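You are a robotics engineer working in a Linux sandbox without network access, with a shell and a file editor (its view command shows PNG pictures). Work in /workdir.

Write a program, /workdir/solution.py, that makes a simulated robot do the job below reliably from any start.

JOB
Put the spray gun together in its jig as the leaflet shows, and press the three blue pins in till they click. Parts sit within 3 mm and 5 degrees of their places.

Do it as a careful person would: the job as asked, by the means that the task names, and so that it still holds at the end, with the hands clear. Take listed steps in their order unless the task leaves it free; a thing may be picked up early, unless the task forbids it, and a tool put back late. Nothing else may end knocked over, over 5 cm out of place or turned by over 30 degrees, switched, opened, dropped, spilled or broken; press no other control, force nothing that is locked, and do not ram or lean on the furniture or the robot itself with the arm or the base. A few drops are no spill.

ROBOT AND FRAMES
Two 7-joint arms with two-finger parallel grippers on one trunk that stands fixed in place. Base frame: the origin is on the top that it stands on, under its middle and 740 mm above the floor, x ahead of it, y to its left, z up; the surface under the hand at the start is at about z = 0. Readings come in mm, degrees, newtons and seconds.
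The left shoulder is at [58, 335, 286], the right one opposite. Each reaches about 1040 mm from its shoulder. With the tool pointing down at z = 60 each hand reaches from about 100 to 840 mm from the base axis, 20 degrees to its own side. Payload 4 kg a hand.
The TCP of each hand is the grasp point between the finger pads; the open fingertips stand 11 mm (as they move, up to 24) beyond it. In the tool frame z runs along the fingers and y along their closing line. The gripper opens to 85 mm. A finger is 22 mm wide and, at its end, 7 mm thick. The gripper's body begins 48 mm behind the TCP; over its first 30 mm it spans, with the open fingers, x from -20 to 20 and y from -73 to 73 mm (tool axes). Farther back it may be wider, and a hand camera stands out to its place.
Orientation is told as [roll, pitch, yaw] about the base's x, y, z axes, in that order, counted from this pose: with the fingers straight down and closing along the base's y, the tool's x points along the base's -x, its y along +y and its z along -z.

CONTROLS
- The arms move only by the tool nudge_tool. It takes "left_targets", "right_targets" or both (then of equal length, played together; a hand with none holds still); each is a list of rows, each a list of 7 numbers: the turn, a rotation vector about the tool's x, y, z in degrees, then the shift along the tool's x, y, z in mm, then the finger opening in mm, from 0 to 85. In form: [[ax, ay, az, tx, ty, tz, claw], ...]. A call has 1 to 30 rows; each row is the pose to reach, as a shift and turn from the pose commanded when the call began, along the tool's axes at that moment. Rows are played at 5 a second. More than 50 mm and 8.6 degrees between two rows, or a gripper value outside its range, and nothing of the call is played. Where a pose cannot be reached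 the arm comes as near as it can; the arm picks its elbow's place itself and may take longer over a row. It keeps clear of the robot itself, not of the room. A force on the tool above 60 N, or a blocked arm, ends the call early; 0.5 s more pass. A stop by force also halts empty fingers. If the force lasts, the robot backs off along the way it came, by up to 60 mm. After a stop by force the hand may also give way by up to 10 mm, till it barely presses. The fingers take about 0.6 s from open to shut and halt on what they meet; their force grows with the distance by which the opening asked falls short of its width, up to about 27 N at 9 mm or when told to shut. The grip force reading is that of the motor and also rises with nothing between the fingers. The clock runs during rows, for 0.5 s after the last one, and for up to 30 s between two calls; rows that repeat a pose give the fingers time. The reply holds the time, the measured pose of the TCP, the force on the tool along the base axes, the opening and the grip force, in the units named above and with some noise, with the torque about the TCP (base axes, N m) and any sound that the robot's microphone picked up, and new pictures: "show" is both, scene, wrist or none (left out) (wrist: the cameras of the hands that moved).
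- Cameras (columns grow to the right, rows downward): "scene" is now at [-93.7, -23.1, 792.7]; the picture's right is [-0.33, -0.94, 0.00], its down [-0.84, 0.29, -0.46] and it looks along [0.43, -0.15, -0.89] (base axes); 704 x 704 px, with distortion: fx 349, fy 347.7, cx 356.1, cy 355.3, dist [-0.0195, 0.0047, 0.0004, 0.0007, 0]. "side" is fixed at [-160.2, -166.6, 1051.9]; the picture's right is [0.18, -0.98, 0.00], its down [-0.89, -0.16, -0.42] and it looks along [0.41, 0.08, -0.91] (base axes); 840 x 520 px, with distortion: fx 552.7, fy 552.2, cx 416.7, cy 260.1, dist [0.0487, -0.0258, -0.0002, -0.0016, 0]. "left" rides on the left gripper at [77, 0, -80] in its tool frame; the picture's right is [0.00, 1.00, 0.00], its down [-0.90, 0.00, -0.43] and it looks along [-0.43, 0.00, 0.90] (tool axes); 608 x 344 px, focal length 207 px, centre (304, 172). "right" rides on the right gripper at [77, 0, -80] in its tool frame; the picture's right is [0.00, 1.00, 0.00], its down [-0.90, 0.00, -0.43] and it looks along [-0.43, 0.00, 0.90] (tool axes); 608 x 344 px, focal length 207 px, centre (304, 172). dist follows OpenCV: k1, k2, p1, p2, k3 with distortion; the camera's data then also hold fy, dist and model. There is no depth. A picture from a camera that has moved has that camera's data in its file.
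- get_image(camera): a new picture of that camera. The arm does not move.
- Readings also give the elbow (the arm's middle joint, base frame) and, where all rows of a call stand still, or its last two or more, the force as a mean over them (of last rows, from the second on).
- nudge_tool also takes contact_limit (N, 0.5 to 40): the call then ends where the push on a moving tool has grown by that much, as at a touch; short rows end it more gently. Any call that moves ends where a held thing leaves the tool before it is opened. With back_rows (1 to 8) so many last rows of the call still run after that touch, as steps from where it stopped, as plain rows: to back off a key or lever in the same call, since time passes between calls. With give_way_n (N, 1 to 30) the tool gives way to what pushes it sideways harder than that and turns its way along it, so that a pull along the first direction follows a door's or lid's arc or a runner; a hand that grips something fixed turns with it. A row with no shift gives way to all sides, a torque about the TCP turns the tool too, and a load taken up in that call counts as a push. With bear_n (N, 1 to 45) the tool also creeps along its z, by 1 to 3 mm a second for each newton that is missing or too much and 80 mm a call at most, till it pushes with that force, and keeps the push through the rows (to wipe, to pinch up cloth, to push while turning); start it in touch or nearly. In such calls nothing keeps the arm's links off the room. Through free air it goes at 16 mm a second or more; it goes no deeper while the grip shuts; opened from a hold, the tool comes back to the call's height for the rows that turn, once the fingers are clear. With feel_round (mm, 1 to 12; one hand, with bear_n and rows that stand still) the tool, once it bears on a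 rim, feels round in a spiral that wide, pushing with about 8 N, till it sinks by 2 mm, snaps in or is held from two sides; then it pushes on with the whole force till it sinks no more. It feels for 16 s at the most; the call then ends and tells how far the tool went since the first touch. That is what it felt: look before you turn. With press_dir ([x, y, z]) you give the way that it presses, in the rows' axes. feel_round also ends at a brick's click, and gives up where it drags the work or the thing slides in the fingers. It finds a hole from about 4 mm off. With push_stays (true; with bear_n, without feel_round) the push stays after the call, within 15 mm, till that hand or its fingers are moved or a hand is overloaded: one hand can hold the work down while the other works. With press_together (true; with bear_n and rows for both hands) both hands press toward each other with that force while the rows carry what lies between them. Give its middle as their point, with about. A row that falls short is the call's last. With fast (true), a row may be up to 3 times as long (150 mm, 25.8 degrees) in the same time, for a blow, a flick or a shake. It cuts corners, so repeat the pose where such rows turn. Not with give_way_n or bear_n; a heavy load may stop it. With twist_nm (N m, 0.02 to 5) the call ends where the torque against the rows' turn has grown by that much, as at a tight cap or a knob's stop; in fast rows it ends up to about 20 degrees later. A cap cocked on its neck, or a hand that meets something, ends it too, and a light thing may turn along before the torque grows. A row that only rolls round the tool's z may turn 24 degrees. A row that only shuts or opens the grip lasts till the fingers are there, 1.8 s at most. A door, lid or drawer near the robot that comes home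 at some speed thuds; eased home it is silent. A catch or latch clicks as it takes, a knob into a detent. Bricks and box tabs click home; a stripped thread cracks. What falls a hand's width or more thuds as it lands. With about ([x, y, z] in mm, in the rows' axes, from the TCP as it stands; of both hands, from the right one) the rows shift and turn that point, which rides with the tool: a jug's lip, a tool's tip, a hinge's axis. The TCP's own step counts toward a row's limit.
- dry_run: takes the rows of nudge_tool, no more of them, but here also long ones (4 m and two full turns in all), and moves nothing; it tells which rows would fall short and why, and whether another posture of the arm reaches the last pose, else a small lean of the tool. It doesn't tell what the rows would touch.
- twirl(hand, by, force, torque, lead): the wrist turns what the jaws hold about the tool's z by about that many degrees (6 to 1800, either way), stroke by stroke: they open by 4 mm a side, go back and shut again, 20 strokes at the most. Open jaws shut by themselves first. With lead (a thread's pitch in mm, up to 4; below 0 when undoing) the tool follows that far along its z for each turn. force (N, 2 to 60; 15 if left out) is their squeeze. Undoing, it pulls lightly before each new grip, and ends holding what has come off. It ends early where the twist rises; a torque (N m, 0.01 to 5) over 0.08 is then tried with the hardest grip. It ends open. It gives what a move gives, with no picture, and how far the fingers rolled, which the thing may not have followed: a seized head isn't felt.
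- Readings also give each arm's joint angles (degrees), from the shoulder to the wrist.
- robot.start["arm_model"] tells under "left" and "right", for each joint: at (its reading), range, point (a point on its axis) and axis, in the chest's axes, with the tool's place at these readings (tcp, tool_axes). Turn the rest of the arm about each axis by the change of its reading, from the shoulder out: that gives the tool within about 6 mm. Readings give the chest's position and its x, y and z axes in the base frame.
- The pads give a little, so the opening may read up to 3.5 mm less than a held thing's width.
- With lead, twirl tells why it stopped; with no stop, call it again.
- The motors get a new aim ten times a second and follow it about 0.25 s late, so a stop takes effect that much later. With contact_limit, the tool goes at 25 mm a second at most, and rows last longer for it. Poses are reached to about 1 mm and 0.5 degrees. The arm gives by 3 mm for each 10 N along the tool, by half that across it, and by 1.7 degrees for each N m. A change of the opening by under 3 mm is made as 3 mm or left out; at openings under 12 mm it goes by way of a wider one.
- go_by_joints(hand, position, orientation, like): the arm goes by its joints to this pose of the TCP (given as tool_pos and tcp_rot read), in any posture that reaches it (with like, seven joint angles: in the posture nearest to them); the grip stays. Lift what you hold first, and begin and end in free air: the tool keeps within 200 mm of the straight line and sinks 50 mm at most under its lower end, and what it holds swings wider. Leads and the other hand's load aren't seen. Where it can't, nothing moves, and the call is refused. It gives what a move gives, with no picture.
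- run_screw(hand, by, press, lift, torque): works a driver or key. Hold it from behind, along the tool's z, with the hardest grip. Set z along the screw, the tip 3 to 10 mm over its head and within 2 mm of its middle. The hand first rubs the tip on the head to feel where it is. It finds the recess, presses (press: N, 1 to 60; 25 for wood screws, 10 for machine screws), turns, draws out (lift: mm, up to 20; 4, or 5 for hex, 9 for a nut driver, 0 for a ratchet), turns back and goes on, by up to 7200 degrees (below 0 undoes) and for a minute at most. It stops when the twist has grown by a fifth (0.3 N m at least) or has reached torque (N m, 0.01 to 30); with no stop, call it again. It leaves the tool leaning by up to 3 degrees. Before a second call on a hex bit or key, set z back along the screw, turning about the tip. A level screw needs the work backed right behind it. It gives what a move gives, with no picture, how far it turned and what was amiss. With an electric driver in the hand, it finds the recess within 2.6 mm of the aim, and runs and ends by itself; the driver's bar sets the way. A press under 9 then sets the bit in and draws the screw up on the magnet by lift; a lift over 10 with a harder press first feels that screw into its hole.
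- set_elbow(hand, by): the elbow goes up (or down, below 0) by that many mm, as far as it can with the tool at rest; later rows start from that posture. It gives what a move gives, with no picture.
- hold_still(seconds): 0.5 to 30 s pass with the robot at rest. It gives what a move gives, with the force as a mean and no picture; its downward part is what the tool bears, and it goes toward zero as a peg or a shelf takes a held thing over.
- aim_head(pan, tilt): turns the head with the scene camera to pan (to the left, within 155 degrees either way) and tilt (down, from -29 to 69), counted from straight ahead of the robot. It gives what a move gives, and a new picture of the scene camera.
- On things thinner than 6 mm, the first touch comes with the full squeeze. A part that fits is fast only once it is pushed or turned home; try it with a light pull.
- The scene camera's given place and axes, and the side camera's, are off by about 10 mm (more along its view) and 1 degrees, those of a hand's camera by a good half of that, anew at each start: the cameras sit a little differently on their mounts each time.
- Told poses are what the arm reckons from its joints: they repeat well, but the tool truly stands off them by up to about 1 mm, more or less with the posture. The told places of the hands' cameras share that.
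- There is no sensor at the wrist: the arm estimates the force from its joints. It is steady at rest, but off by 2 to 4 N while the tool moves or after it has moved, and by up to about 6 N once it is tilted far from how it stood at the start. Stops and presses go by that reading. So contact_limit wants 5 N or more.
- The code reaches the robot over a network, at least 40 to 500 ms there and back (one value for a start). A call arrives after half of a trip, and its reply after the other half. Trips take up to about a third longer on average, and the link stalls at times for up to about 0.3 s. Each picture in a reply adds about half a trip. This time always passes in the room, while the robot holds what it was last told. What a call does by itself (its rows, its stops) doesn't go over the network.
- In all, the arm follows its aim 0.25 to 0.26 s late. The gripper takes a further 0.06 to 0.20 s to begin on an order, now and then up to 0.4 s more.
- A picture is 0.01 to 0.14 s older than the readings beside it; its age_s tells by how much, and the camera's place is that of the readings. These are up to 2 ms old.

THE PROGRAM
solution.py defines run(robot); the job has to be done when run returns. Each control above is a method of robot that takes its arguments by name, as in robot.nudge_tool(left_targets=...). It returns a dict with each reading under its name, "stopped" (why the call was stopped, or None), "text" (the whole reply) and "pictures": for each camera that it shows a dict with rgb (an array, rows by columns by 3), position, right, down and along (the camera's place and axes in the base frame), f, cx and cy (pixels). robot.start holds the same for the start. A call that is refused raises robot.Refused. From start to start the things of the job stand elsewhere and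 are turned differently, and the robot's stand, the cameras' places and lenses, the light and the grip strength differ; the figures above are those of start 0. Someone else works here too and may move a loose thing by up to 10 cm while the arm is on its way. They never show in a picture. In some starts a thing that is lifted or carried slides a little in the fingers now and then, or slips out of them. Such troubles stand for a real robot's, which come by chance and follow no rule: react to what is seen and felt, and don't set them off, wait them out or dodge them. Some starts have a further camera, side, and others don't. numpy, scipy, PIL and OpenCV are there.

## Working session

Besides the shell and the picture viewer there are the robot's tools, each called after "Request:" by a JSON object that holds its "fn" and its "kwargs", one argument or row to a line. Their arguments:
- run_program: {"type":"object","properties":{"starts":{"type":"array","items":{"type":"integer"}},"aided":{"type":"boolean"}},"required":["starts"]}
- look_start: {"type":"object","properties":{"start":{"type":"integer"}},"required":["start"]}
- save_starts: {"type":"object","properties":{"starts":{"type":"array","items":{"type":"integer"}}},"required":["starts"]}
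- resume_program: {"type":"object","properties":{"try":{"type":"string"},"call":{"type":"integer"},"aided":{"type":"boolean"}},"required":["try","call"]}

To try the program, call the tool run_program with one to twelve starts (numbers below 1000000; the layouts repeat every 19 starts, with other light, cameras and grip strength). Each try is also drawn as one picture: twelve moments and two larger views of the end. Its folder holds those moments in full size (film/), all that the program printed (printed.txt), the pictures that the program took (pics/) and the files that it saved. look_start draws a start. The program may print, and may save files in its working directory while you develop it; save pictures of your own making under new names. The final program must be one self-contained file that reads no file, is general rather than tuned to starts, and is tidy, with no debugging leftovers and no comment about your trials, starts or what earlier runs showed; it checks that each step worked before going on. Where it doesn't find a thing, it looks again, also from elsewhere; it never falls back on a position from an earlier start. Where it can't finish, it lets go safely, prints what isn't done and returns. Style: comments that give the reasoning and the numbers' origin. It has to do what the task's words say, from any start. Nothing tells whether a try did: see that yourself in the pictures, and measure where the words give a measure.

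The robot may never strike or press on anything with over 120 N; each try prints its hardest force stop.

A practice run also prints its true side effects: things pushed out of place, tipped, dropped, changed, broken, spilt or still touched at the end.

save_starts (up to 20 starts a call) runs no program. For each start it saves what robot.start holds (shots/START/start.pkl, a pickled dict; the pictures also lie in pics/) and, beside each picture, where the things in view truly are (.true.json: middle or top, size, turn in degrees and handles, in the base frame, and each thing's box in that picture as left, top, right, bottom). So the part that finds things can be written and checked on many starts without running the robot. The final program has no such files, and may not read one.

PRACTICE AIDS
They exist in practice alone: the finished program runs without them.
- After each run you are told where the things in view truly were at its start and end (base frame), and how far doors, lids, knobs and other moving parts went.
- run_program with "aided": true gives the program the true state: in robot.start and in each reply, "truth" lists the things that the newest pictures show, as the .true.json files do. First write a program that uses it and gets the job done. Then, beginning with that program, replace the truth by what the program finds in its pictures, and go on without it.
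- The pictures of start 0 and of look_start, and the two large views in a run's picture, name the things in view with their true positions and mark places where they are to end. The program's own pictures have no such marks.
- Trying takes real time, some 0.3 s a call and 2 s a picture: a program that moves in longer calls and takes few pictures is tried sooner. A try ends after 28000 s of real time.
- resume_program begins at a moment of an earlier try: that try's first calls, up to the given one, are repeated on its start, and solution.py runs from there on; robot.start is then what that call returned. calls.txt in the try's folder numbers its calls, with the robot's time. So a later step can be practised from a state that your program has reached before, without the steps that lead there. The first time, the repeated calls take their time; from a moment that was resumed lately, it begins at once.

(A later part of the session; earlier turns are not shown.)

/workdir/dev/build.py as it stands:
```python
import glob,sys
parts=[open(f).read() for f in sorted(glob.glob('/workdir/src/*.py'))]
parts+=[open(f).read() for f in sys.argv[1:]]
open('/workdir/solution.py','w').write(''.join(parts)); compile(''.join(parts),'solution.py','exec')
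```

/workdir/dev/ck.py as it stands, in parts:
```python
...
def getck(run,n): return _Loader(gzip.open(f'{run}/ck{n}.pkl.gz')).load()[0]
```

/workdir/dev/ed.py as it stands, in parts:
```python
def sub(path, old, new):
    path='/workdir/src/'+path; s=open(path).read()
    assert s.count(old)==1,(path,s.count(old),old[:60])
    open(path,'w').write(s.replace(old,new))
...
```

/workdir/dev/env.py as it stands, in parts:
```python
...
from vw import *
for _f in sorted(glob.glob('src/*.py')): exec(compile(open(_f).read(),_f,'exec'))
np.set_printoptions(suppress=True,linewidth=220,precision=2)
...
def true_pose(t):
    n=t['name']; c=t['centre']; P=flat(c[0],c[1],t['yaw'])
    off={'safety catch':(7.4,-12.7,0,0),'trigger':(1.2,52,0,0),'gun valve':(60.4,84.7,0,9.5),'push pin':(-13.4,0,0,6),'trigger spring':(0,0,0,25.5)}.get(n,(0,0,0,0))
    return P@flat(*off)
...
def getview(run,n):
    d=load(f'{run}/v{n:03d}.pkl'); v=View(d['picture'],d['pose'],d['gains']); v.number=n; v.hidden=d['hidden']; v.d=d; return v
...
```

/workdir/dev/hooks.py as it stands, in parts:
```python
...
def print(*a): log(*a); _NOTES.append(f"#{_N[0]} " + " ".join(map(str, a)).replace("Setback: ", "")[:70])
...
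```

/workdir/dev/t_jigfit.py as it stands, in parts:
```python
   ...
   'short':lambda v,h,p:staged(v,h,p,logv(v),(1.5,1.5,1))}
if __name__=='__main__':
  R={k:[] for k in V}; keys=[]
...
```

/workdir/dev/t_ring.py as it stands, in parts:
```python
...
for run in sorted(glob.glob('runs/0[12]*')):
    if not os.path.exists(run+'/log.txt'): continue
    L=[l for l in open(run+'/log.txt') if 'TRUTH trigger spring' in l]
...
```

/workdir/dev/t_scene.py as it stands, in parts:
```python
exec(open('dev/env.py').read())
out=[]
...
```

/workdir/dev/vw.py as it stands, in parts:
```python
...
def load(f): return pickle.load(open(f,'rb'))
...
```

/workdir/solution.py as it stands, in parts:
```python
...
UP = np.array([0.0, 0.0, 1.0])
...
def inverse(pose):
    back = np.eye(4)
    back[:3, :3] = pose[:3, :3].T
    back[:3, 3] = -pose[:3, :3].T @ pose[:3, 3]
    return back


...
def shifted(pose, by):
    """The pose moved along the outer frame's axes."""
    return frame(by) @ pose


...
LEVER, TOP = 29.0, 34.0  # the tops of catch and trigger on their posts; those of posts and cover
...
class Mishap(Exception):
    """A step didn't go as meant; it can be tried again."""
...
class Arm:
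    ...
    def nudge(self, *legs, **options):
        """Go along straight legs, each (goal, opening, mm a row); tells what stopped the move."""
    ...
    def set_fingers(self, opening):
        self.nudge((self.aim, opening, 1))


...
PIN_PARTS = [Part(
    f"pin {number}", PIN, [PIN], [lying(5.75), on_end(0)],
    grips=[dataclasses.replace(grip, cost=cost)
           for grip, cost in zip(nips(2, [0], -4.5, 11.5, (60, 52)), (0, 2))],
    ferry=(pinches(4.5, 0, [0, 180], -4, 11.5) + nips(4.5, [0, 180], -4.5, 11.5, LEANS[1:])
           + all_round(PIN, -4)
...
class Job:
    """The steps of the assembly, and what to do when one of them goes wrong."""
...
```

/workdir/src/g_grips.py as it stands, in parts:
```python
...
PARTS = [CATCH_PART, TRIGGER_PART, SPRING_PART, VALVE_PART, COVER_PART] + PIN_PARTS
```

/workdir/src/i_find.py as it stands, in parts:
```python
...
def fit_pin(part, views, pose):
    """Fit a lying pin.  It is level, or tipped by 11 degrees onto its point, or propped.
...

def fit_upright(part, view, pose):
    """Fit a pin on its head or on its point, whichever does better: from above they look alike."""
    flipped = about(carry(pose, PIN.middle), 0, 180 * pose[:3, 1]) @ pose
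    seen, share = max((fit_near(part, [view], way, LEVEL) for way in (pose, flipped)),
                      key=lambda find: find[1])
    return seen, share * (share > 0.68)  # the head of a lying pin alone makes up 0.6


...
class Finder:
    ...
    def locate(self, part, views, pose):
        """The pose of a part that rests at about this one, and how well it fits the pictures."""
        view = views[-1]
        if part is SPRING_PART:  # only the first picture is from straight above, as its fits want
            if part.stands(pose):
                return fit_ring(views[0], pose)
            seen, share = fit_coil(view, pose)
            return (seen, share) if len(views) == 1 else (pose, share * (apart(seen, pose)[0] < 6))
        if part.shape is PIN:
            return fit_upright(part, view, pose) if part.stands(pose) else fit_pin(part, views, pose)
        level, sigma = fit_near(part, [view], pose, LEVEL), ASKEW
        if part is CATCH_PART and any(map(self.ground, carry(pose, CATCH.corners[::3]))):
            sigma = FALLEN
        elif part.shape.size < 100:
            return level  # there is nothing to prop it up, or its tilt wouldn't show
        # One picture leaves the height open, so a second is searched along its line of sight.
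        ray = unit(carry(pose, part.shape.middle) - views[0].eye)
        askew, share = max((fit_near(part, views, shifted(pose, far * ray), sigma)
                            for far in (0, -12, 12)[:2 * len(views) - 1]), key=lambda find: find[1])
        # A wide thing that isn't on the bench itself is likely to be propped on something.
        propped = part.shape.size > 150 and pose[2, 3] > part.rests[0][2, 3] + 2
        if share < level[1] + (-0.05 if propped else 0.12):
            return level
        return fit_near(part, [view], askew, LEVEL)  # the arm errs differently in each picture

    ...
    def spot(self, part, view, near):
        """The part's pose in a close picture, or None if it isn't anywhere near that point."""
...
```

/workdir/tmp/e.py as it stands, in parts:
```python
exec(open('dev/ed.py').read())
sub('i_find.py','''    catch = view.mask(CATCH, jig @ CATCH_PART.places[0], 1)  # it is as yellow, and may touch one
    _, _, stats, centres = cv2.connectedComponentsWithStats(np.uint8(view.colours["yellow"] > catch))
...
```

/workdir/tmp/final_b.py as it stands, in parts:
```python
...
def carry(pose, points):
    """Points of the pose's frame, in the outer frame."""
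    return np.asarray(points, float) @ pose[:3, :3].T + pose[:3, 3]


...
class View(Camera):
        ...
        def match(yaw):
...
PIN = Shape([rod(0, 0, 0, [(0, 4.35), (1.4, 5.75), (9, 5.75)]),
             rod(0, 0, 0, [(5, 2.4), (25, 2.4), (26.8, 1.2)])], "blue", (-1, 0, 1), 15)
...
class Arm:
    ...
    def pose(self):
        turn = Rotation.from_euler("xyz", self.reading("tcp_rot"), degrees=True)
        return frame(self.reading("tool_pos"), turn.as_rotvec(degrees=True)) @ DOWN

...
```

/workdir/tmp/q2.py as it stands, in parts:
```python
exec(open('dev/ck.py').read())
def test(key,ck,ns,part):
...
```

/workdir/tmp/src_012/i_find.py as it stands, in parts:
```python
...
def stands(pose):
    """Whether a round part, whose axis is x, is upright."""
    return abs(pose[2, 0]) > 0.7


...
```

```bash
cd /workdir && python3 - <<'E'
exec(open('dev/ed.py').read())
sub('i_find.py','''        if part.shape is PIN:
            return fit_upright(part, view, pose) if part.stands(pose) else fit_pin(part, views, pose)
''','''        if part.shape is PIN:
            return fit_on_end(part, view, pose) if part.stands(pose) else fit_pin(part, views, pose)
''')
sub('i_find.py','def fit_upright(','def fit_on_end(')
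E
awk 'length>100{print FILENAME": "FNR}' src/*.py; nproc; free -g | head -2
cat > tmp/pinspot.py <<'E'
import sys,re
OLD=sys.argv[1]=='old'
src=open('dev/env.py').read()
if OLD: src=src.replace("src/*.py","tmp/src_b/*.py")
exec(src)
def P(pose): return f"({pose[0,3]:.1f},{pose[1,3]:.1f},{pose[2,3]:.1f})"
class Fake:
    class Refused(Exception): pass
exec(open('dev/ck.py').read().split('\n',1)[1])
def one(run):
    out=[]
    L=open(run+'/log.txt').read().split('\n'); ck=None; near=None
    todo=[]
    for l in L:
        m=re.match(r'===== (.*) at call (\d+)',l)
        if m: ck=(m[1],int(m[2])); near=None
        if ck and ck[0].startswith('pin'):
            m=re.match(r'    options \(([-\d.]+),([-\d.]+),([-\d.]+)\|.*\) 120',l)
            if m: near=np.array([float(m[1]),float(m[2]),6.])
            m=re.match(r'    fit v(\d+) PIN ',l)
            if m and near is not None: todo.append((ck,int(m[1]),near)); near=None
    for ck,n,near in todo:
        try: job=getck(run,ck[1]); v=getview(run,n)
        except Exception as e: out.append(f'{run} {n} skip {type(e).__name__}'); continue
        part=next(p for p in PARTS if p.name==ck[0]); job.station.take_in=lambda *a,**k:None
        t=time.process_time(); pose=job.finder.spot(part,v,near); t=time.process_time()-t
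        if pose is None: s='none'
        else:
            mid=carry(pose,PIN.middle); kind='lying' if not part.stands(pose) else 'head' if pose[2,0]>0 else 'point'
            s=f'{kind} {mid.round(0).astype(int).tolist()}'
            T=[t_ for t_ in (v.d.get('truth') or []) if t_['name']=='push pin']
            if T:
                b=min(T,key=lambda t_:np.linalg.norm(t_['centre']-mid)); s+=f" err {np.linalg.norm(b['centre']-mid):.0f} tilt {b.get('tilt',0):.0f}"
        out.append(f'{run} {n} {s} | {t:.1f}')
    return out
if __name__=='__main__':
    import multiprocessing as mp
    runs=[r for p in sys.argv[2:] for r in sorted(glob.glob('runs/'+p)) if os.path.exists(r+'/log.txt')]
    with mp.Pool(os.cpu_count()) as pool:
        for o in pool.imap(one,runs): print('\n'.join(o),flush=True)
E
OMP_NUM_THREADS=1 timeout 500 python3 tmp/pinspot.py new 044_start140 036_start183 031_start69 030_start68
```

```text
2
               total        used        free      shared  buff/cache   available
Mem:               3           0           3           0           0           3
runs/044_start140 128 lying [231, 23, 5] err 1 tilt 90 | 0.5
runs/044_start140 154 lying [511, 209, 5] err 1 tilt 90 | 0.5
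runs/044_start140 173 lying [503, 179, 5] err 1 tilt 90 | 0.9
runs/044_start140 188 point [471, -27, 13] err 1 tilt 0 | 1.1
runs/044_start140 220 lying [296, 561, 5] err 614 tilt 0 | 0.8
runs/044_start140 235 point [471, -26, 13] err 1 tilt 0 | 0.7
runs/044_start140 239 lying [297, 622, 5] err 672 tilt 0 | 0.8
runs/044_start140 260 point [471, -27, 13] err 1 tilt 0 | 0.7
runs/044_start140 268 point [472, -25, 13] err 2 tilt 0 | 0.5
runs/044_start140 282 point [471, -27, 13] err 1 tilt 0 | 0.4
runs/044_start140 290 point [470, -26, 13] err 1 tilt 0 | 0.5
runs/044_start140 304 point [472, -26, 13] err 1 tilt 0 | 0.3
runs/044_start140 312 point [471, -27, 13] err 1 tilt 0 | 0.7
runs/044_start140 320 none | 0.8
runs/044_start140 331 point [471, -27, 13] err 1 tilt 0 | 0.4
runs/044_start140 339 point [471, -27, 13] err 1 tilt 0 | 0.7
runs/044_start140 353 point [472, -26, 13] err 1 tilt 0 | 0.5
runs/044_start140 362 point [470, -27, 13] err 1 tilt 0 | 0.7
runs/044_start140 378 point [472, -26, 13] err 1 tilt 0 | 0.4
runs/044_start140 386 point [471, -27, 13] err 1 tilt 0 | 0.7
runs/044_start140 403 point [471, -26, 13] err 1 tilt 0 | 0.4
runs/044_start140 423 head [240, 2, 13] err 1 tilt 180 | 0.5
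runs/044_start140 439 lying [220, 21, 5] err 1 tilt 90 | 0.5
runs/036_start183 124 lying [712, 146, 5] err 1 tilt 90 | 0.5
runs/036_start183 135 lying [624, 138, 5] err 0 tilt 79 | 0.5
runs/036_start183 158 lying [617, -82, 5] err 2 tilt 96 | 0.5
runs/036_start183 169 head [624, -77, 13] err 1 tilt 180 | 0.4
runs/036_start183 185 lying [421, 139, 5] err 1 tilt 90 | 0.4
runs/036_start183 209 lying [717, -263, 5] err 2 tilt 90 | 0.5
runs/036_start183 221 lying [742, -138, 5] err 2 tilt 78 | 0.4
runs/031_start69 258 lying [716, -264, 5] err 1 tilt 90 | 0.4
runs/031_start69 266 lying [721, -267, 6] err 1 tilt 90 | 0.5
runs/031_start69 278 lying [650, 13, 5] err 0 tilt 78 | 0.9
runs/031_start69 302 lying [617, -83, 5] err 2 tilt 96 | 0.4
runs/031_start69 312 head [630, -71, 13] err 1 tilt 180 | 0.4
runs/031_start69 326 lying [300, -62, 5] err 1 tilt 90 | 0.4
runs/030_start68 398 lying [237, 254, 5] err 1 tilt 90 | 0.4
runs/030_start68 412 lying [237, 266, 5] err 1 tilt 78 | 0.5
runs/030_start68 431 lying [210, 81, 5] err 1 tilt 90 | 0.7
runs/030_start68 441 lying [382, 11, 5] err 3 tilt 100 | 0.4
runs/030_start68 451 head [368, 23, 13] err 1 tilt 180 | 0.8
runs/030_start68 468 lying [379, -301, 5] err 1 tilt 90 | 0.4
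runs/030_start68 484 lying [450, -258, 5] err 1 tilt 78 | 0.5
runs/030_start68 498 lying [315, -323, 5] err 1 tilt 78 | 0.4
runs/030_start68 518 lying [210, 82, 5] err 1 tilt 90 | 0.8
runs/030_start68 531 lying [219, 100, 5] err 1 tilt 90 | 0.7
runs/030_start68 542 lying [217, 140, 5] err 1 tilt 79 | 0.4
runs/030_start68 563 lying [103, -11, 5] err 1 tilt 90 | 0.4
runs/030_start68 577 lying [97, -33, 5] err 1 tilt 90 | 0.4
runs/030_start68 591 lying [182, 62, 5] err 1 tilt 90 | 0.4
```

```bash
cd /workdir && cat > dev/upright.py <<'E'
# ---- stress test: every pin is let go once, upright, a little over the cover or the bench ----
_bring = Job.bring; _DROPPED = set(); _RNG = []
def _brought(self, pose, rise):
    arm, st = self.arm, self.station
    part = next(p for p in PARTS if p not in st.fitted)
    if part in _DROPPED or part.shape is not PIN or not part.stands(pose): return _bring(self, pose, rise)
    if not _RNG: _RNG.append(np.random.default_rng(int(abs(st.jig[0, 3] * 1000 + arm.pose[1, 3] * 77777))))
    rng = _RNG[0]; _DROPPED.add(part)
    _bring(self, pose, rise)
    local = (inverse(st.jig) @ pose)[:3, 3]
    target = {0: (-40, 62), 1: (35, 60), 2: (70, -35)}[PIN_PARTS.index(part)]
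    move = st.jig[:3, :3] @ np.array([target[0] - local[0] + rng.uniform(-5, 5), target[1] - local[1] + rng.uniform(-5, 5), 0])
    tip = carry(arm.pose @ arm.load[1], (26.8, 0, 0))[2]
    arm.nudge((shifted(arm.aim, move), 0, 12), (shifted(arm.aim, move + (TOP + rng.uniform(1, 5) - tip) * UP), 0, 4))
    arm.set_fingers(arm.gap + 8); arm.nudge((shifted(arm.aim, 30 * UP), arm.opening, 8)); arm.set_fingers(0)
    raise Mishap(f'DROP {part.name}')
Job.bring = _brought
E
python3 dev/build.py dev/hooks.py dev/upright.py; python3 -c "import ast;ast.parse(open('solution.py').read())"
sed -i "s/pose=job.finder.spot(part,v,near); t=time.process_time()-t/pose=job.finder.spot(part,v,near); t=time.process_time()-t; M=REC[:]; REC.clear()/; s/^def one(run):/REC=[]\n_c=Finder.candidates\ndef _cc(self,part,view,near,close):\n    for m,p in _c(self,part,view,near,close):\n        REC.append(m+np.linalg.norm(carry(p,PIN.middle)-near)\/200+.15*part.stands(p)); yield m,p\nFinder.candidates=_cc\ndef one(run):/; s/| {t:.1f}')/| {max(M,default=0):.2f}')/" tmp/pinspot.py
(export OMP_NUM_THREADS=1; python3 tmp/pinspot.py new '03*' '04*' > tmp/pin_new.txt 2>&1; python3 tmp/pinspot.py old '03*' '04*' > tmp/pin_old.txt 2>&1) ; wc -l tmp/pin_new.txt tmp/pin_old.txt; diff <(cut -d'|' -f1 tmp/pin_old.txt) <(cut -d'|' -f1 tmp/pin_new.txt) | grep '^[<>]' | grep -v 044_start140 | head -40
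```

```text
  361 tmp/pin_new.txt
  361 tmp/pin_old.txt
  722 total
```

```bash
cd /workdir && grep -c skip tmp/pin_new.txt; grep -v skip tmp/pin_new.txt | awk '{print $3}' | sort | uniq -c; grep -v "skip\|none" tmp/pin_new.txt | sort -t'|' -k2 -n | head -24; echo; grep -v "skip\|none" tmp/pin_new.txt | awk '{for(i=1;i<=NF;i++) if($i=="err" && $(i+1)>5) print}'
```

```text
0
     15 
      4 head
    325 lying
      2 none
     15 point















runs/044_start140 239 lying [297, 622, 5] err 672 tilt 0 | 0.88
runs/044_start140 220 lying [296, 561, 5] err 614 tilt 0 | 0.96
runs/035_start86 172 lying [43, -39, 5] err 1 tilt 90 | 1.54
runs/035_start86 164 lying [43, -38, 5] err 1 tilt 90 | 1.55
runs/035_start86 146 lying [43, -37, 5] err 2 tilt 90 | 1.56
runs/036_start90 195 lying [414, -55, 5] err 1 tilt 78 | 1.56
runs/035_start86 170 lying [43, -39, 5] err 1 tilt 90 | 1.57
runs/035_start86 174 lying [43, -39, 5] err 1 tilt 90 | 1.58
runs/035_start86 168 lying [43, -38, 5] err 1 tilt 90 | 1.59

runs/044_start140 220 lying [296, 561, 5] err 614 tilt 0 | 0.96
runs/044_start140 239 lying [297, 622, 5] err 672 tilt 0 | 0.88
```

Request:
{"fn": "run_program", "kwargs": {
  "starts": [141,142,143,140],
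  "aided": true
}}

```text
start 141: the program ran to its end; ended at 840 s after 295 calls; force stops 0; side effects: none; picture: runs/045_start141/film.png
truly, at the start (base frame, mm): safety catch middle [105.0, 0.0, 10.0], turned -144.0 degrees; trigger middle [263.0, 24.0, 10.0], turned 89.0 degrees; gun valve middle [392.0, 163.0, 10.0], turned -98.0 degrees; gun cover middle [320.0, -436.0, 7.0], turned 40.0 degrees; trigger spring middle [402.0, 184.0, 25.0], turned -65.0 degrees; push pin middle [252.0, 331.0, 6.0], turned -65.0 degrees; push pin middle [156.0, -71.0, 6.0], turned -34.0 degrees; push pin middle [191.0, 86.0, 6.0], turned -107.0 degrees; leaflet middle [629.0, -100.0, 133.0], turned -90.0 degrees; parts block middle [382.0, 175.0, 11.0], turned -65.0 degrees; gun shell middle [364.0, -99.0, 20.0], turned -90.0 degrees; pump manifold middle [440.0, 430.0, 28.0], turned -90.0 degrees; plunger seal middle [340.0, 377.0, 5.0], turned -90.0 degrees; plunger seal middle [340.0, 441.0, 5.0], turned -90.0 degrees; brass ring middle [270.0, 377.0, 5.0], turned -90.0 degrees; brass ring middle [270.0, 441.0, 5.0], turned -90.0 degrees
truly, at the end (base frame, mm): safety catch middle [298.0, -125.0, 19.0], turned -90.0 degrees; trigger middle [355.0, -97.0, 20.0], turned -91.0 degrees; gun valve middle [350.0, -77.0, 20.0], turned -90.0 degrees; gun cover middle [365.0, -98.0, 27.0], turned -90.0 degrees; trigger spring middle [421.0, -77.0, 20.0], turned -90.0 degrees; push pin middle [298.0, -176.0, 25.0], turned -83.0 degrees; push pin middle [424.0, -25.0, 25.0], turned -144.0 degrees; push pin middle [428.0, -161.0, 25.0], turned 100.0 degrees; brass ring middle [270.0, 505.0, 5.0], turned -90.0 degrees; plunger seal middle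 [340.0, 505.0, 5.0], turned -90.0 degrees; brass ring middle [270.0, 441.0, 5.0], turned -90.0 degrees; plunger seal middle [340.0, 441.0, 5.0], turned -90.0 degrees; brass ring middle [270.0, 377.0, 5.0], turned -90.0 degrees; ceramic plunger middle [340.0, 893.0, 20.0], turned -90.0 degrees
#131 DROP pin 1. | #187 DROP pin 2. | #254 DROP pin 3. | #295 The spray gun is put together. [840s 357MB]

start 142: the program ran to its end; ended at 993 s after 319 calls; force stops 0; side effects: none; picture: runs/045_start142/film.png
truly, at the start (base frame, mm): safety catch middle [146.0, -152.0, 10.0], turned 37.0 degrees; trigger middle [296.0, -15.0, 10.0], turned -97.0 degrees; gun valve middle [377.0, -5.0, 10.0], turned -90.0 degrees; gun cover middle [228.0, -461.0, 7.0], turned 86.0 degrees; trigger spring middle [370.0, 94.0, 25.0], turned -81.0 degrees; push pin middle [173.0, -51.0, 6.0], turned 41.0 degrees; push pin middle [140.0, 121.0, 6.0], turned 151.0 degrees; push pin middle [211.0, -177.0, 6.0], turned 175.0 degrees; leaflet middle [605.0, -297.0, 133.0], turned -87.0 degrees; parts block middle [348.0, 90.0, 11.0], turned -81.0 degrees; pump manifold middle [440.0, 280.0, 28.0], turned -90.0 degrees; gun shell middle [364.0, -249.0, 20.0], turned -90.0 degrees; plunger seal middle [340.0, 227.0, 5.0], turned -90.0 degrees; plunger seal middle [340.0, 291.0, 5.0], turned -90.0 degrees; brass ring middle [270.0, 227.0, 5.0], turned -90.0 degrees; plunger seal middle [340.0, 355.0, 5.0], turned -90.0 degrees
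truly, at the end (base frame, mm): safety catch middle [297.0, -277.0, 19.0], turned -90.0 degrees; trigger middle [353.0, -249.0, 20.0], turned -90.0 degrees; gun valve middle [349.0, -228.0, 20.0], turned -90.0 degrees; gun cover middle [363.0, -249.0, 27.0], turned -89.0 degrees; trigger spring middle [419.0, -229.0, 20.0], turned -90.0 degrees; push pin middle [422.0, -175.0, 25.0], turned 140.0 degrees; push pin middle [298.0, -328.0, 25.0], turned -166.0 degrees; push pin middle [428.0, -311.0, 25.0], turned -145.0 degrees; ceramic plunger middle [340.0, 685.0, 20.0], turned -90.0 degrees; ceramic plunger middle [340.0, 743.0, 20.0], turned -90.0 degrees; ceramic plunger middle [340.0, 801.0, 20.0], turned -90.0 degrees
#134 DROP pin 1. | #184 DROP pin 2. | #255 DROP pin 3. | #316 The spray gun is put together. [993s 358MB]

start 143: the program ran to its end; ended at 1454 s after 481 calls; force stops 0; side effects: none; picture: runs/045_start143/film.png
truly, at the start (base frame, mm): safety catch middle [392.0, 200.0, 10.0], turned -9.0 degrees; trigger middle [159.0, -68.0, 10.0], turned -46.0 degrees; gun valve middle [373.0, 37.0, 10.0], turned -92.0 degrees; gun cover middle [326.0, -462.0, 7.0], turned -158.0 degrees; trigger spring middle [410.0, 73.0, 25.0], turned -109.0 degrees; push pin middle [93.0, 57.0, 6.0], turned 153.0 degrees; push pin middle [214.0, 219.0, 6.0], turned 30.0 degrees; push pin middle [499.0, -112.0, 6.0], turned -65.0 degrees; pump manifold middle [440.0, 330.0, 28.0], turned -90.0 degrees; leaflet middle [629.0, -200.0, 133.0], turned -90.0 degrees; plunger seal middle [340.0, 341.0, 5.0], turned -90.0 degrees; plunger seal middle [340.0, 277.0, 5.0], turned -90.0 degrees; gun shell middle [364.0, -199.0, 20.0],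 turned -90.0 degrees; plunger seal middle [340.0, 405.0, 5.0], turned -90.0 degrees; brass ring middle [270.0, 341.0, 5.0], turned -90.0 degrees; brass ring middle [270.0, 277.0, 5.0], turned -90.0 degrees
truly, at the end (base frame, mm): safety catch middle [297.0, -225.0, 19.0], turned -90.0 degrees; trigger middle [354.0, -197.0, 20.0], turned -91.0 degrees; gun valve middle [349.0, -177.0, 20.0], turned -90.0 degrees; gun cover middle [364.0, -198.0, 27.0], turned -90.0 degrees; trigger spring middle [420.0, -178.0, 20.0], turned -90.0 degrees; push pin middle [423.0, -125.0, 25.0], turned -117.0 degrees; push pin middle [427.0, -261.0, 25.0], turned -101.0 degrees; push pin middle [350.0, -220.0, 20.0], turned 45.0 degrees; ceramic plunger middle [340.0, 735.0, 20.0], turned -90.0 degrees; ceramic plunger middle [340.0, 793.0, 20.0], turned -90.0 degrees; ceramic plunger middle [340.0, 851.0, 20.0], turned -90.0 degrees; brass ring middle [270.0, 405.0, 5.0], turned -90.0 degrees; plunger seal middle [340.0, 405.0, 5.0], turned -90.0 degrees
#104 the fingers don't get down to the pin 1. | #135 DROP pin 1. | #150 DRAG pin 1 | #160 the fingers don't get down to the pin 1. | #173 the fingers don't get down to the pin 1. | #186 the fingers don't get down to the pin 1. | #196 the fingers don't get down to the pin 1. | #241 DROP pin 2. | #265 stopped (left hand): the held thing left the tool. | #308 the fingers don't get down to the pin 3. | #341 the pin 3 isn't where it was. | #347 the pin 3 isn't where it was. | #354 the fingers don't get down to the pin 3. | #361 the pin 3 isn't where it was. | #370 the fingers don't get down to the pin 3. | #384 the fingers don't get down to the pin 3. | #405 the fingers don't get down to the pin 3. | #415 the pin 3 isn't where it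 was. | #422 the pin 3 isn't where it was. | #430 the fingers don't get down to the pin 3. | #442 the pin 3 isn't where it was. | #452 the fingers don't get down to the pin 3. | #459 the pin 3 isn't where it was. | #475 the fingers don't get down to the pin 3. | #478 Not done: pin 3. [1454s 368MB]

start 140: the program ran to its end; ended at 1137 s after 365 calls; force stops 0; side effects: none; picture: runs/045_start140/film.png
truly, at the start (base frame, mm): safety catch middle [209.0, 172.0, 10.0], turned 1.0 degrees; trigger middle [235.0, -25.0, 10.0], turned -89.0 degrees; gun valve middle [377.0, 45.0, 10.0], turned -90.0 degrees; gun cover middle [352.0, -504.0, 7.0], turned -30.0 degrees; trigger spring middle [387.0, 125.0, 25.0], turned -90.0 degrees; push pin middle [512.0, 209.0, 6.0], turned 88.0 degrees; push pin middle [232.0, 23.0, 6.0], turned 155.0 degrees; push pin middle [530.0, 57.0, 6.0], turned -89.0 degrees; leaflet middle [596.0, -184.0, 133.0], turned -89.0 degrees; pump manifold middle [440.0, 330.0, 28.0], turned -90.0 degrees; parts block middle [365.0, 125.0, 11.0], turned -90.0 degrees; plunger seal middle [340.0, 277.0, 5.0], turned -90.0 degrees; gun shell middle [364.0, -199.0, 20.0], turned -90.0 degrees; plunger seal middle [340.0, 341.0, 5.0], turned -90.0 degrees; brass ring middle [270.0, 277.0, 5.0], turned -90.0 degrees; brass ring middle [270.0, 341.0, 5.0], turned -90.0 degrees
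truly, at the end (base frame, mm): safety catch middle [297.0, -226.0, 19.0], turned -91.0 degrees; trigger middle [353.0, -198.0, 20.0], turned -91.0 degrees; gun valve middle [349.0, -177.0, 20.0], turned -91.0 degrees; gun cover middle [364.0, -199.0, 27.0], turned -90.0 degrees; trigger spring middle [420.0, -179.0, 20.0], turned -90.0 degrees; push pin middle [297.0, -277.0, 25.0], turned -92.0 degrees; push pin middle [423.0, -126.0, 26.0], turned 170.0 degrees; push pin middle [427.0, -262.0, 25.0], turned -167.0 degrees; ceramic plunger middle [340.0, 735.0, 20.0], turned -90.0 degrees; ceramic plunger middle [340.0, 851.0, 20.0], turned -90.0 degrees; brass ring middle [270.0, 405.0, 5.0], turned -90.0 degrees; plunger seal middle [340.0, 405.0, 5.0], turned -90.0 degrees
#86 the cover isn't where it was. | #119 DROP pin 1. | #195 stopped (left hand): the held thing left the tool. | #245 NODRAG pin 3 | #245 no hand can take the pin 3 as it lies. | #280 DROP pin 3. | #298 NODRAG pin 3 | #298 no hand can take the pin 3 as it lies. | #307 NODRAG pin 3 | #307 no hand can take the pin 3 as it lies. | #318 NODRAG pin 3 | #318 no hand can take the pin 3 as it lies. | #330 NODRAG pin 3 | #330 no hand can take the pin 3 as it lies. | #365 The spray gun is put together. [1137s 373MB]
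```

```bash
cd /workdir && awk '/===== pin 3/{f=1} f' runs/045_start143/log.txt | cut -c1-180 | grep -v ' [lr] go \|fit v' | head -110
```

```text
===== pin 3 at call 292
    options (351.7,-196.3,5.8|[0. 0. 0.]) 120 lD0:6.5 lD1:7.5 lF2:15.8 lF3:16.1 rub 26.6
    options (350.6,-220.0,6.0|[ -9.4 -89.6  -9.4]) 0 lF84:58.2 lF84:61.3 lF84:63.7 rF84:63.9 rub 5.3
  #308 925s l nu (344.0,-200.2,43.9|108,0,60) gap 18.3 F[-1, 1, 3] TOUCH 
Setback: the fingers don't get down to the pin 3.
  #309 928s l nu (339.0,-184.9,80.0|108,-0,60) gap 85.3 F[0, 2, 1]  
===== pin 3 at call 309
    blob v312 (297.9,-276.5,51.3|[ 69.5  69.1 -69.5]) moved [0. 0.] 0.0
    sits pin 3 False
    options (350.4,-219.9,6.0|[-55.8 -76.9 -55.9]) 120 rF84:37.8 rF84:39.6 lF84:39.7 lF84:49.9 rub 17.1
    options (413.9,543.4,5.8|[ -0.  -0. -90.]) 120 rD0:inf rD1:inf lD0:inf lD1:inf rub 356.1
    options (416.6,-100.0,5.8|[0. 0. 0.]) 120 lD1:4.4 lD0:5.3 lF2:14.3 lF3:14.3 rub 78.5
    options (416.6,-300.0,5.8|[0. 0. 0.]) 120 rF2:16.4 rF3:16.5 rF12:17.5 rF48:17.5 rub 31.7
    options (350.2,-220.1,6.0|[ -5.5 -89.9  -5.5]) 0 rF84:61.2 rF84:65.2 lF84:65.6 rF84:65.9 rub 7.4
Setback: the pin 3 isn't where it was.
===== pin 3 at call 341
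    blob v343 (297.1,-276.1,50.9|[ 69.2  69.3 -69.2]) moved [0. 0.] 0.0
    sits pin 3 False
    options (350.2,-220.1,6.0|[ -5.5 -89.9  -5.5]) 120 rF84:35.1 rF84:35.5 lF84:43.1 rF84:53.6 rub 17.9
    options (349.9,-219.7,6.0|[ -6.5 -89.8  -6.5]) 0 rF84:66.8 rF84:67.9 lF84:69.0 rF84:69.9 rub 5.3
Setback: the pin 3 isn't where it was.
===== pin 3 at call 347
    blob v349 (297.3,-276.1,50.8|[ 69.1  69.4 -69.1]) moved [0. 0.] 0.0
    sits pin 3 False
    options (349.9,-219.7,6.0|[ -6.5 -89.8  -6.5]) 120 rF84:34.2 rF84:35.8 lF84:43.7 lF84:55.8 rub 18.1
    options (350.1,-220.0,6.0|[-15.3 -89.1 -15.3]) 0 rF84:65.3 lF84:67.8 rF84:68.2 rF84:71.5 rub 7.4
  #354 1075s r nu (356.4,-201.6,43.9|71,-0,60) gap 18.3 F[-2, -3, 5] TOUCH 
Setback: the fingers don't get down to the pin 3.
  #355 1078s r nu (361.7,-186.2,80.5|71,0,60) gap 85.3 F[-2, -2, 2]  
===== pin 3 at call 355
    blob v357 (297.2,-276.3,51.0|[ 69.2  69.3 -69.2]) moved [0. 0.] 0.0
    sits pin 3 False
    options (349.0,-221.6,6.0|[-83.3 -59.  -83.3]) 120 rF84:34.3 rF84:35.0 rF84:38.8 lF84:47.0 rub 19.8
    options (349.6,-220.0,6.0|[-14.1 -89.2 -14.1]) 0 rF84:68.1 lF84:71.9 lF84:73.4 rF84:73.6 rub 16.9
Setback: the pin 3 isn't where it was.
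===== pin 3 at call 361
    blob v363 (297.0,-276.1,50.6|[ 69.3  69.2 -69.3]) moved [0. 0.] 0.0
    sits pin 3 False
    options (349.6,-220.0,6.0|[-14.1 -89.2 -14.1]) 120 rF84:38.1 rF84:41.4 rF84:43.3 lF84:47.0 rub 21.5
    options (350.1,-219.7,6.0|[ -5.9 -89.9  -5.9]) 0 lF84:72.9 rF84:73.9 lF84:74.3 rF84:75.5 rub 6.2
  #370 1119s l nu (352.7,-199.2,43.0|83,-0,60) gap 18.3 F[-3, 0, 2] TOUCH 
Setback: the fingers don't get down to the pin 3.
  #371 1122s l nu (355.0,-182.8,79.3|83,-0,60) gap 85.3 F[-2, 1, 1]  
===== pin 3 at call 371
    blob v374 (297.8,-276.1,51.6|[ 69.5  69.2 -69.5]) moved [0. 0.] 0.0
    sits pin 3 False
    options (350.4,-219.8,6.0|[-74.7 -65.6 -74.7]) 120 lF84:40.6 rF84:43.6 rF84:44.3 lF84:53.0 rub 15.6
    options (351.2,-220.0,6.0|[-14.2 -89.2 -14.2]) 0 lF84:71.8 lF84:73.6 lF84:74.3 lF84:76.1 rub 6.6
  #384 1156s l nu (335.8,-205.7,45.3|132,-0,61) gap 18.3 F[1, 0, 2] TOUCH 
Setback: the fingers don't get down to the pin 3.
  #385 1159s l nu (325.5,-192.5,81.6|132,-0,60) gap 85.3 F[1, 3, 1]  
===== pin 3 at call 385
    blob v388 (298.0,-276.3,51.4|[ 69.5  69.1 -69.5]) moved [0. 0.] 0.0
    sits pin 3 False
    options (350.1,-220.2,6.0|[-37.7 -84.2 -37.7]) 120 rF84:41.5 rF84:44.5 rF84:46.4 lF84:47.2 rub 18.8
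    options (350.4,-219.8,6.0|[-12.7 -89.3 -12.7]) 0 lF84:75.2 rF84:75.5 rF84:76.7 rF84:77.1 rub 13.0
    options (352.5,-221.1,6.0|[-12.8 -89.3 -12.8]) 0 lF84:74.8 rF84:79.6 lF84:80.6 rF84:81.1 rub 7.3
  #405 1230s l nu (356.5,-200.0,43.6|74,-0,60) gap 18.8 F[-2, 2, 1] TOUCH 
Setback: the fingers don't get down to the pin 3.
  #406 1232s l nu (360.5,-184.1,80.0|74,0,60) gap 85.3 F[-3, 2, 0]  
===== pin 3 at call 406
    blob v409 (298.1,-276.3,51.0|[ 69.4  69.2 -69.4]) moved [0. 0.] 0.0
    sits pin 3 False
    options (350.3,-219.8,6.0|[-81.  -60.9 -81. ]) 120 rF84:40.9 rF84:44.1 rF84:45.7 lF84:46.3 rub 17.9
    options (350.2,-220.0,6.0|[ -4.4 -89.9  -4.4]) 0 rF84:72.2 rF84:75.2 lF84:76.0 lF84:77.0 rub 15.9
Setback: the pin 3 isn't where it was.
===== pin 3 at call 415
    blob v417 (296.9,-276.1,50.4|[ 69.3  69.3 -69.3]) moved [0. 0.] 0.0
    sits pin 3 False
    options (350.2,-220.0,6.0|[ -4.4 -89.9  -4.4]) 120 rF84:44.1 lF84:44.3 rF84:49.5 rF84:60.4 rub 20.0
    options (349.8,-220.0,6.0|[ -5.8 -89.9  -5.8]) 0 rF84:78.1 lF84:79.3 rF84:80.8 rF84:81.8 rub 8.5
Setback: the pin 3 isn't where it was.
===== pin 3 at call 422
    blob v424 (297.3,-276.1,50.7|[ 69.2  69.3 -69.2]) moved [0. 0.] 0.0
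    sits pin 3 False
    options (349.8,-220.0,6.0|[ -5.8 -89.9  -5.8]) 120 rF84:44.9 lF84:46.5 rF84:49.1 lF84:65.4 rub 17.9
    options (350.3,-220.0,6.0|[ -7.  -89.8  -7. ]) 0 rF84:80.9 rF84:81.9 lF84:83.5 rF84:85.1 rub 18.1
  #430 1296s r nu (357.9,-239.0,52.4|-69,-0,60) gap 18.8 F[-1, 3, 0] TOUCH 
Setback: the fingers don't get down to the pin 3.
  #431 1298s r nu (363.6,-255.1,88.6|-69,0,60) gap 85.3 F[-3, 4, -1]  
===== pin 3 at call 431
    blob v433 (297.0,-276.4,50.6|[ 69.3  69.3 -69.3]) moved [0. 0.] 0.0
    sits pin 3 False
    options (350.3,-219.9,6.0|[ 84.5 -58.   84.5]) 120 lF84:47.3 rF84:52.2 rF84:53.7 lF84:66.7 rub 17.3
    options (350.6,-219.6,6.0|[-13.  -89.3 -13. ]) 0 lF84:82.5 rF84:83.3 lF84:83.6 lF84:84.3 rub 6.7
Setback: the pin 3 isn't where it was.
===== pin 3 at call 442
    blob v445 (297.9,-276.1,51.4|[ 69.5  69.1 -69.5]) moved [0. 0.] 0.0
    sits pin 3 False
    options (350.6,-219.6,6.0|[-13.  -89.3 -13. ]) 120 rF84:45.9 lF84:51.8 rF84:52.9 rF84:58.2 rub 18.8
    options (349.9,-219.8,6.0|[-10.  -89.6 -10. ]) 0 rF84:81.0 lF84:81.3 rF84:82.4 rF84:86.9 rub 18.9
  #452 1368s r nu (366.2,-233.5,55.4|-42,-0,60) gap 18.3 F[-2, 2, 2] TOUCH 
Setback: the fingers don't get down to the pin 3.
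  #453 1371s r nu (378.2,-245.0,91.2|-42,0,60) gap 85.3 F[-2, 3, 0]  
===== pin 3 at call 453
    blob v455 (297.1,-276.3,50.6|[ 69.3  69.3 -69.3]) moved [0. 0.] 0.0
    sits pin 3 False
    options (350.6,-219.6,6.0|[102.5 -39.8 102.5]) 120 rF84:51.3 lF84:51.8 rF84:53.1 rF84:57.8 rub 18.2
    options (349.8,-219.7,6.0|[-13.2 -89.3 -13.2]) 0 rF84:79.1 lF84:84.2 lF84:86.0 rF84:87.1 rub 6.3
Setback: the pin 3 isn't where it was.
===== pin 3 at call 459
    blob v461 (297.2,-276.2,50.8|[ 69.2  69.3 -69.2]) moved [0. 0.] 0.0
    sits pin 3 False
    options (349.8,-219.7,6.0|[-13.2 -89.3 -13.2]) 120 rF84:49.8 rF84:51.4 lF84:54.7 rF84:57.7 rub 19.7
    options (349.8,-219.9,6.0|[ -7.1 -89.8  -7.1]) 0 lF84:87.7 rF84:88.9 rF84:89.8 rF84:89.9 rub 19.3
    options (352.7,-220.7,6.0|[ -6.7 -89.8  -6.7]) 0 lF84:90.8 lF84:91.2 rF84:91.2 lF84:91.7 rub 5.3
  #473 1432s l nu (343.1,-203.2,42.9|111,-0,60) gap 18.8 F[-1, 1, 2] TOUCH 
  #474 1434s l nu (343.2,-203.5,42.7|112,-0,61) gap 18.3 F[-1, 1, 2] TOUCH 
  #475 1436s l nu (343.4,-203.6,42.5|111,-1,61) gap 18.3 F[-1, 2, 3] TOUCH 
Setback: the fingers don't get down to the pin 3.
```

```bash
cd /workdir && awk '/DROP pin 3/{f=1} f' runs/045_start140/log.txt | cut -c1-180 | grep -v ' [lr] go ' | head -70; for s in 141 142 143 140; do grep -B4 -A3 'Setback: DROP' runs/045_start$s/log.txt | grep TRUTH | tr -s ' ' | tr '\n' ';'; echo; done
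```

```text
Setback: DROP pin 3.
  #281 868s l nu (328.9,-254.8,104.5|270,-0,-30) gap 5.9 F[-2, 1, 0]  
  #282 871s l nu (328.7,-245.2,147.2|270,-0,-30) gap 85.1 F[-1, 1, 0]  
===== pin 3 at call 282
    fit v285 PLATE [ 0.4 -0.   0.   0. ] 0.99/182
    fit v285 PLATE+GUN [-0.  -0.  -0.  -0.  -0.5  0.1 -0.5 -0. ] 0.99/182 0.91/380
    blob v285 (297.4,-276.3,50.8|[ 69.8  68.9 -69.8]) moved [0. 0.] 0.0
    sits pin 3 False
    options (315.3,-271.9,5.8|[0. 0. 0.]) 120 lF2:15.6 lF3:15.6 lF12:16.6 lF48:16.6 rub 105.1
    fit v287 PIN [-0.3  0.8  0.   1.7  0.1] 0.27/45
    fit v287 PIN [-0.3  0.7  0.   0.   0.  -0. ] 0.39/23
    fit v287 PIN [-1.8  2.3  0.  -0.  -0.  -0.2] 0.63/27
    fit v287 PIN [ 0.2  0.2  0.  -0.  -0.   0.1] 0.63/27
    fit v287 PIN [-0.8 -0.6  0.  -0.   0.   0.6] 0.39/23
    options (407.8,555.7,5.8|[ -0.  -0. -90.]) 120 rD0:inf rD1:inf lD0:inf lD1:inf rub 455.0
    fit v291 PIN [-0.8  2.5  0.   0.7 -0.2] 0.48/23
    fit v291 PIN [-1.3 -0.6  0.   0.3 -0.1] 0.43/21
    fit v298 PIN [-0.2  0.9 -0.   3.8 -0.6] 0.53/38
    fit v298 PIN [ 0.2  0.7 -0.   1.7 -0.4] 0.46/39
    options (420.0,569.4,6.5|[  3.7   3.9 -86.2]) 0 rD0:inf rD1:inf lD0:inf lD1:inf rub 446.0
NODRAG pin 3
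    dragged from (420.0,569.4,6.5|[  3.7   3.9 -86.2]) to (420.0,569.4,6.5|[  3.7   3.9 -86.2])
Setback: no hand can take the pin 3 as it lies.
===== pin 3 at call 298
    options (420.0,569.4,6.5|[  3.7   3.9 -86.2]) 120 rD0:inf rD1:inf lD0:inf lD1:inf rub 446.0
    fit v303 PIN [ 0.2 -4.  -0.  -0.8  0.3] 0.42/24
    fit v303 PIN [ 0.2  1.1  0.  -0.1 -0.2] 0.50/24
    options (303.7,603.5,6.6|[  4.3   4.1 -93. ]) 0 rD0:inf rD1:inf lD0:inf lD1:inf rub 291.5
NODRAG pin 3
    dragged from (303.7,603.5,6.6|[  4.3   4.1 -93. ]) to (303.7,603.5,6.6|[  4.3   4.1 -93. ])
Setback: no hand can take the pin 3 as it lies.
===== pin 3 at call 307
    options (303.7,603.5,6.6|[  4.3   4.1 -93. ]) 120 lF70:28.7 lF67:37.5 lF69:41.3 lF73:46.3 rub 243.3
    options (405.3,551.8,5.8|[  0.    0.  -82.5]) 120 rD0:inf rD1:inf lD0:inf lD1:inf rub 355.9
    fit v315 PIN [-0.1 -1.7  0.   2.3 -0.4] 0.55/22
    fit v315 PIN [-0.2 -0.8 -0.  -1.8 -0.3] 0.50/24
    fit v315 PIN [-0.2 -1.7 -0.   1.3 -0.4] 0.59/22
    options (301.1,531.5,6.5|[-4.1  3.9 92.2]) 0 rD0:inf rD1:inf lD0:inf lD1:inf rub 256.2
NODRAG pin 3
    dragged from (301.1,531.5,6.5|[-4.1  3.9 92.2]) to (301.1,531.5,6.5|[-4.1  3.9 92.2])
Setback: no hand can take the pin 3 as it lies.
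===== pin 3 at call 318
    options (301.1,531.5,6.5|[-4.1  3.9 92.2]) 120 lF25:29.4 lF28:30.8 lF22:47.3 lF21:70.5 rub 255.8
    options (405.7,553.7,5.8|[  0.    0.  -82.5]) 120 rD0:inf rD1:inf lD0:inf lD1:inf rub 354.0
    fit v326 PIN [-0.5 -0.6  0.  -1.3 -0.2] 0.48/23
    fit v330 PIN [-2.9 -4.8 -0.   2.1  0. ] 0.19/26
    options (300.8,497.6,6.6|[  4.2   4.1 -91.2]) 0 rD0:inf rD1:inf lD0:inf lD1:inf rub 334.8
NODRAG pin 3
    dragged from (300.8,497.6,6.6|[  4.2   4.1 -91.2]) to (300.8,497.6,6.6|[  4.2   4.1 -91.2])
Setback: no hand can take the pin 3 as it lies.
===== pin 3 at call 330
    options (300.8,497.6,6.6|[  4.2   4.1 -91.2]) 120 lF13:19.8 lF12:20.6 lF66:23.3 lF81:23.3 rub 142.6
    fit v332 PIN [-2.6 -2.9 -0.   3.5 -0.2] 0.22/27
    options (351.9,-198.1,5.8|[0. 0. 0.]) 120 lD0:5.3 lD1:6.6 lF2:14.8 lF3:14.8 rub 27.9
    fit v342 PIN [ 1.  -1.6  0.   5.1  0.4] 0.33/39
    fit v342 PIN [-0.5 -0.8  0.   0.6  0. ] 0.40/47
    fit v342 PIN [-1.4 -2.1  0.  -0.   0.  -0.1] 0.33/36
    fit v342 PIN [-1.7  2.2 -0.   0.   0.   0.1] 0.11/37
    fit v342 PIN [-1.  -0.   0.  -0.  -0.   0.7] 0.26/42
    fit v342 PIN [ 2.9  5.3 -0.  -0.  -0.  -0.1] 0.25/44
    fit v342 PIN [-0.3  0.1  0.   0.   0.  -0.1] 0.32/34
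    fit v342 PIN [ 2.  -2.6  0.  -0.  -0.   0. ] 0.15/34
    fit v342 PIN [-0.4 -0.6  0.   0.  -0.   0.4] 0.91/43
    fit v342 PIN [-2.  -3.9  0.   0.   0.  -0. ] 0.12/40
    fit v344 PIN [-0.2  0.6  0.   2.4  0.3] 0.33/33
    fit v344 PIN [ 0.7 -1.4  0.  -0.  -0.   0.6] 0.53/17
    fit v344 PIN [ 1.9 -1.1  0.   0.   0.   0.3] 0.95/19
    fit v344 PIN [ 0.4  0.5  0.  -0.   0.   0.3] 0.95/19
    fit v344 PIN [-0.9  0.1  0.  -0.   0.   0.5] 0.53/17
    options (328.8,-271.4,60.8|[ 5.7 89.9 -5.7]) 0 lD0:2.4 lD0:2.5 lD0:3.0 rD0:3.6 rub 0.0
 TRUTH push pin [425, -58, 47, -158, 0]; TRUTH push pin [426, -129, 47, -175, 11]; TRUTH push pin [421, -76, 39, -57, 78]; TRUTH push pin [328, -165, 48, -44, 0];
 TRUTH push pin [424, -211, 47, -84, 12]; TRUTH push pin [363, -174, 12, -46, 90]; TRUTH push pin [425, -288, 47, 125, 0]; TRUTH push pin [331, -313, 47, 106, 0];
 TRUTH push pin [427, -161, 47, 125, 23]; TRUTH push pin [368, -208, 11, -153, 78]; TRUTH push pin [441, -215, 47, -32, 180];
 TRUTH push pin [425, -151, 47, 173, 20]; TRUTH push pin [375, -114, 11, -154, 78]; TRUTH push pin [328, -272, 47, -98, 0];
```

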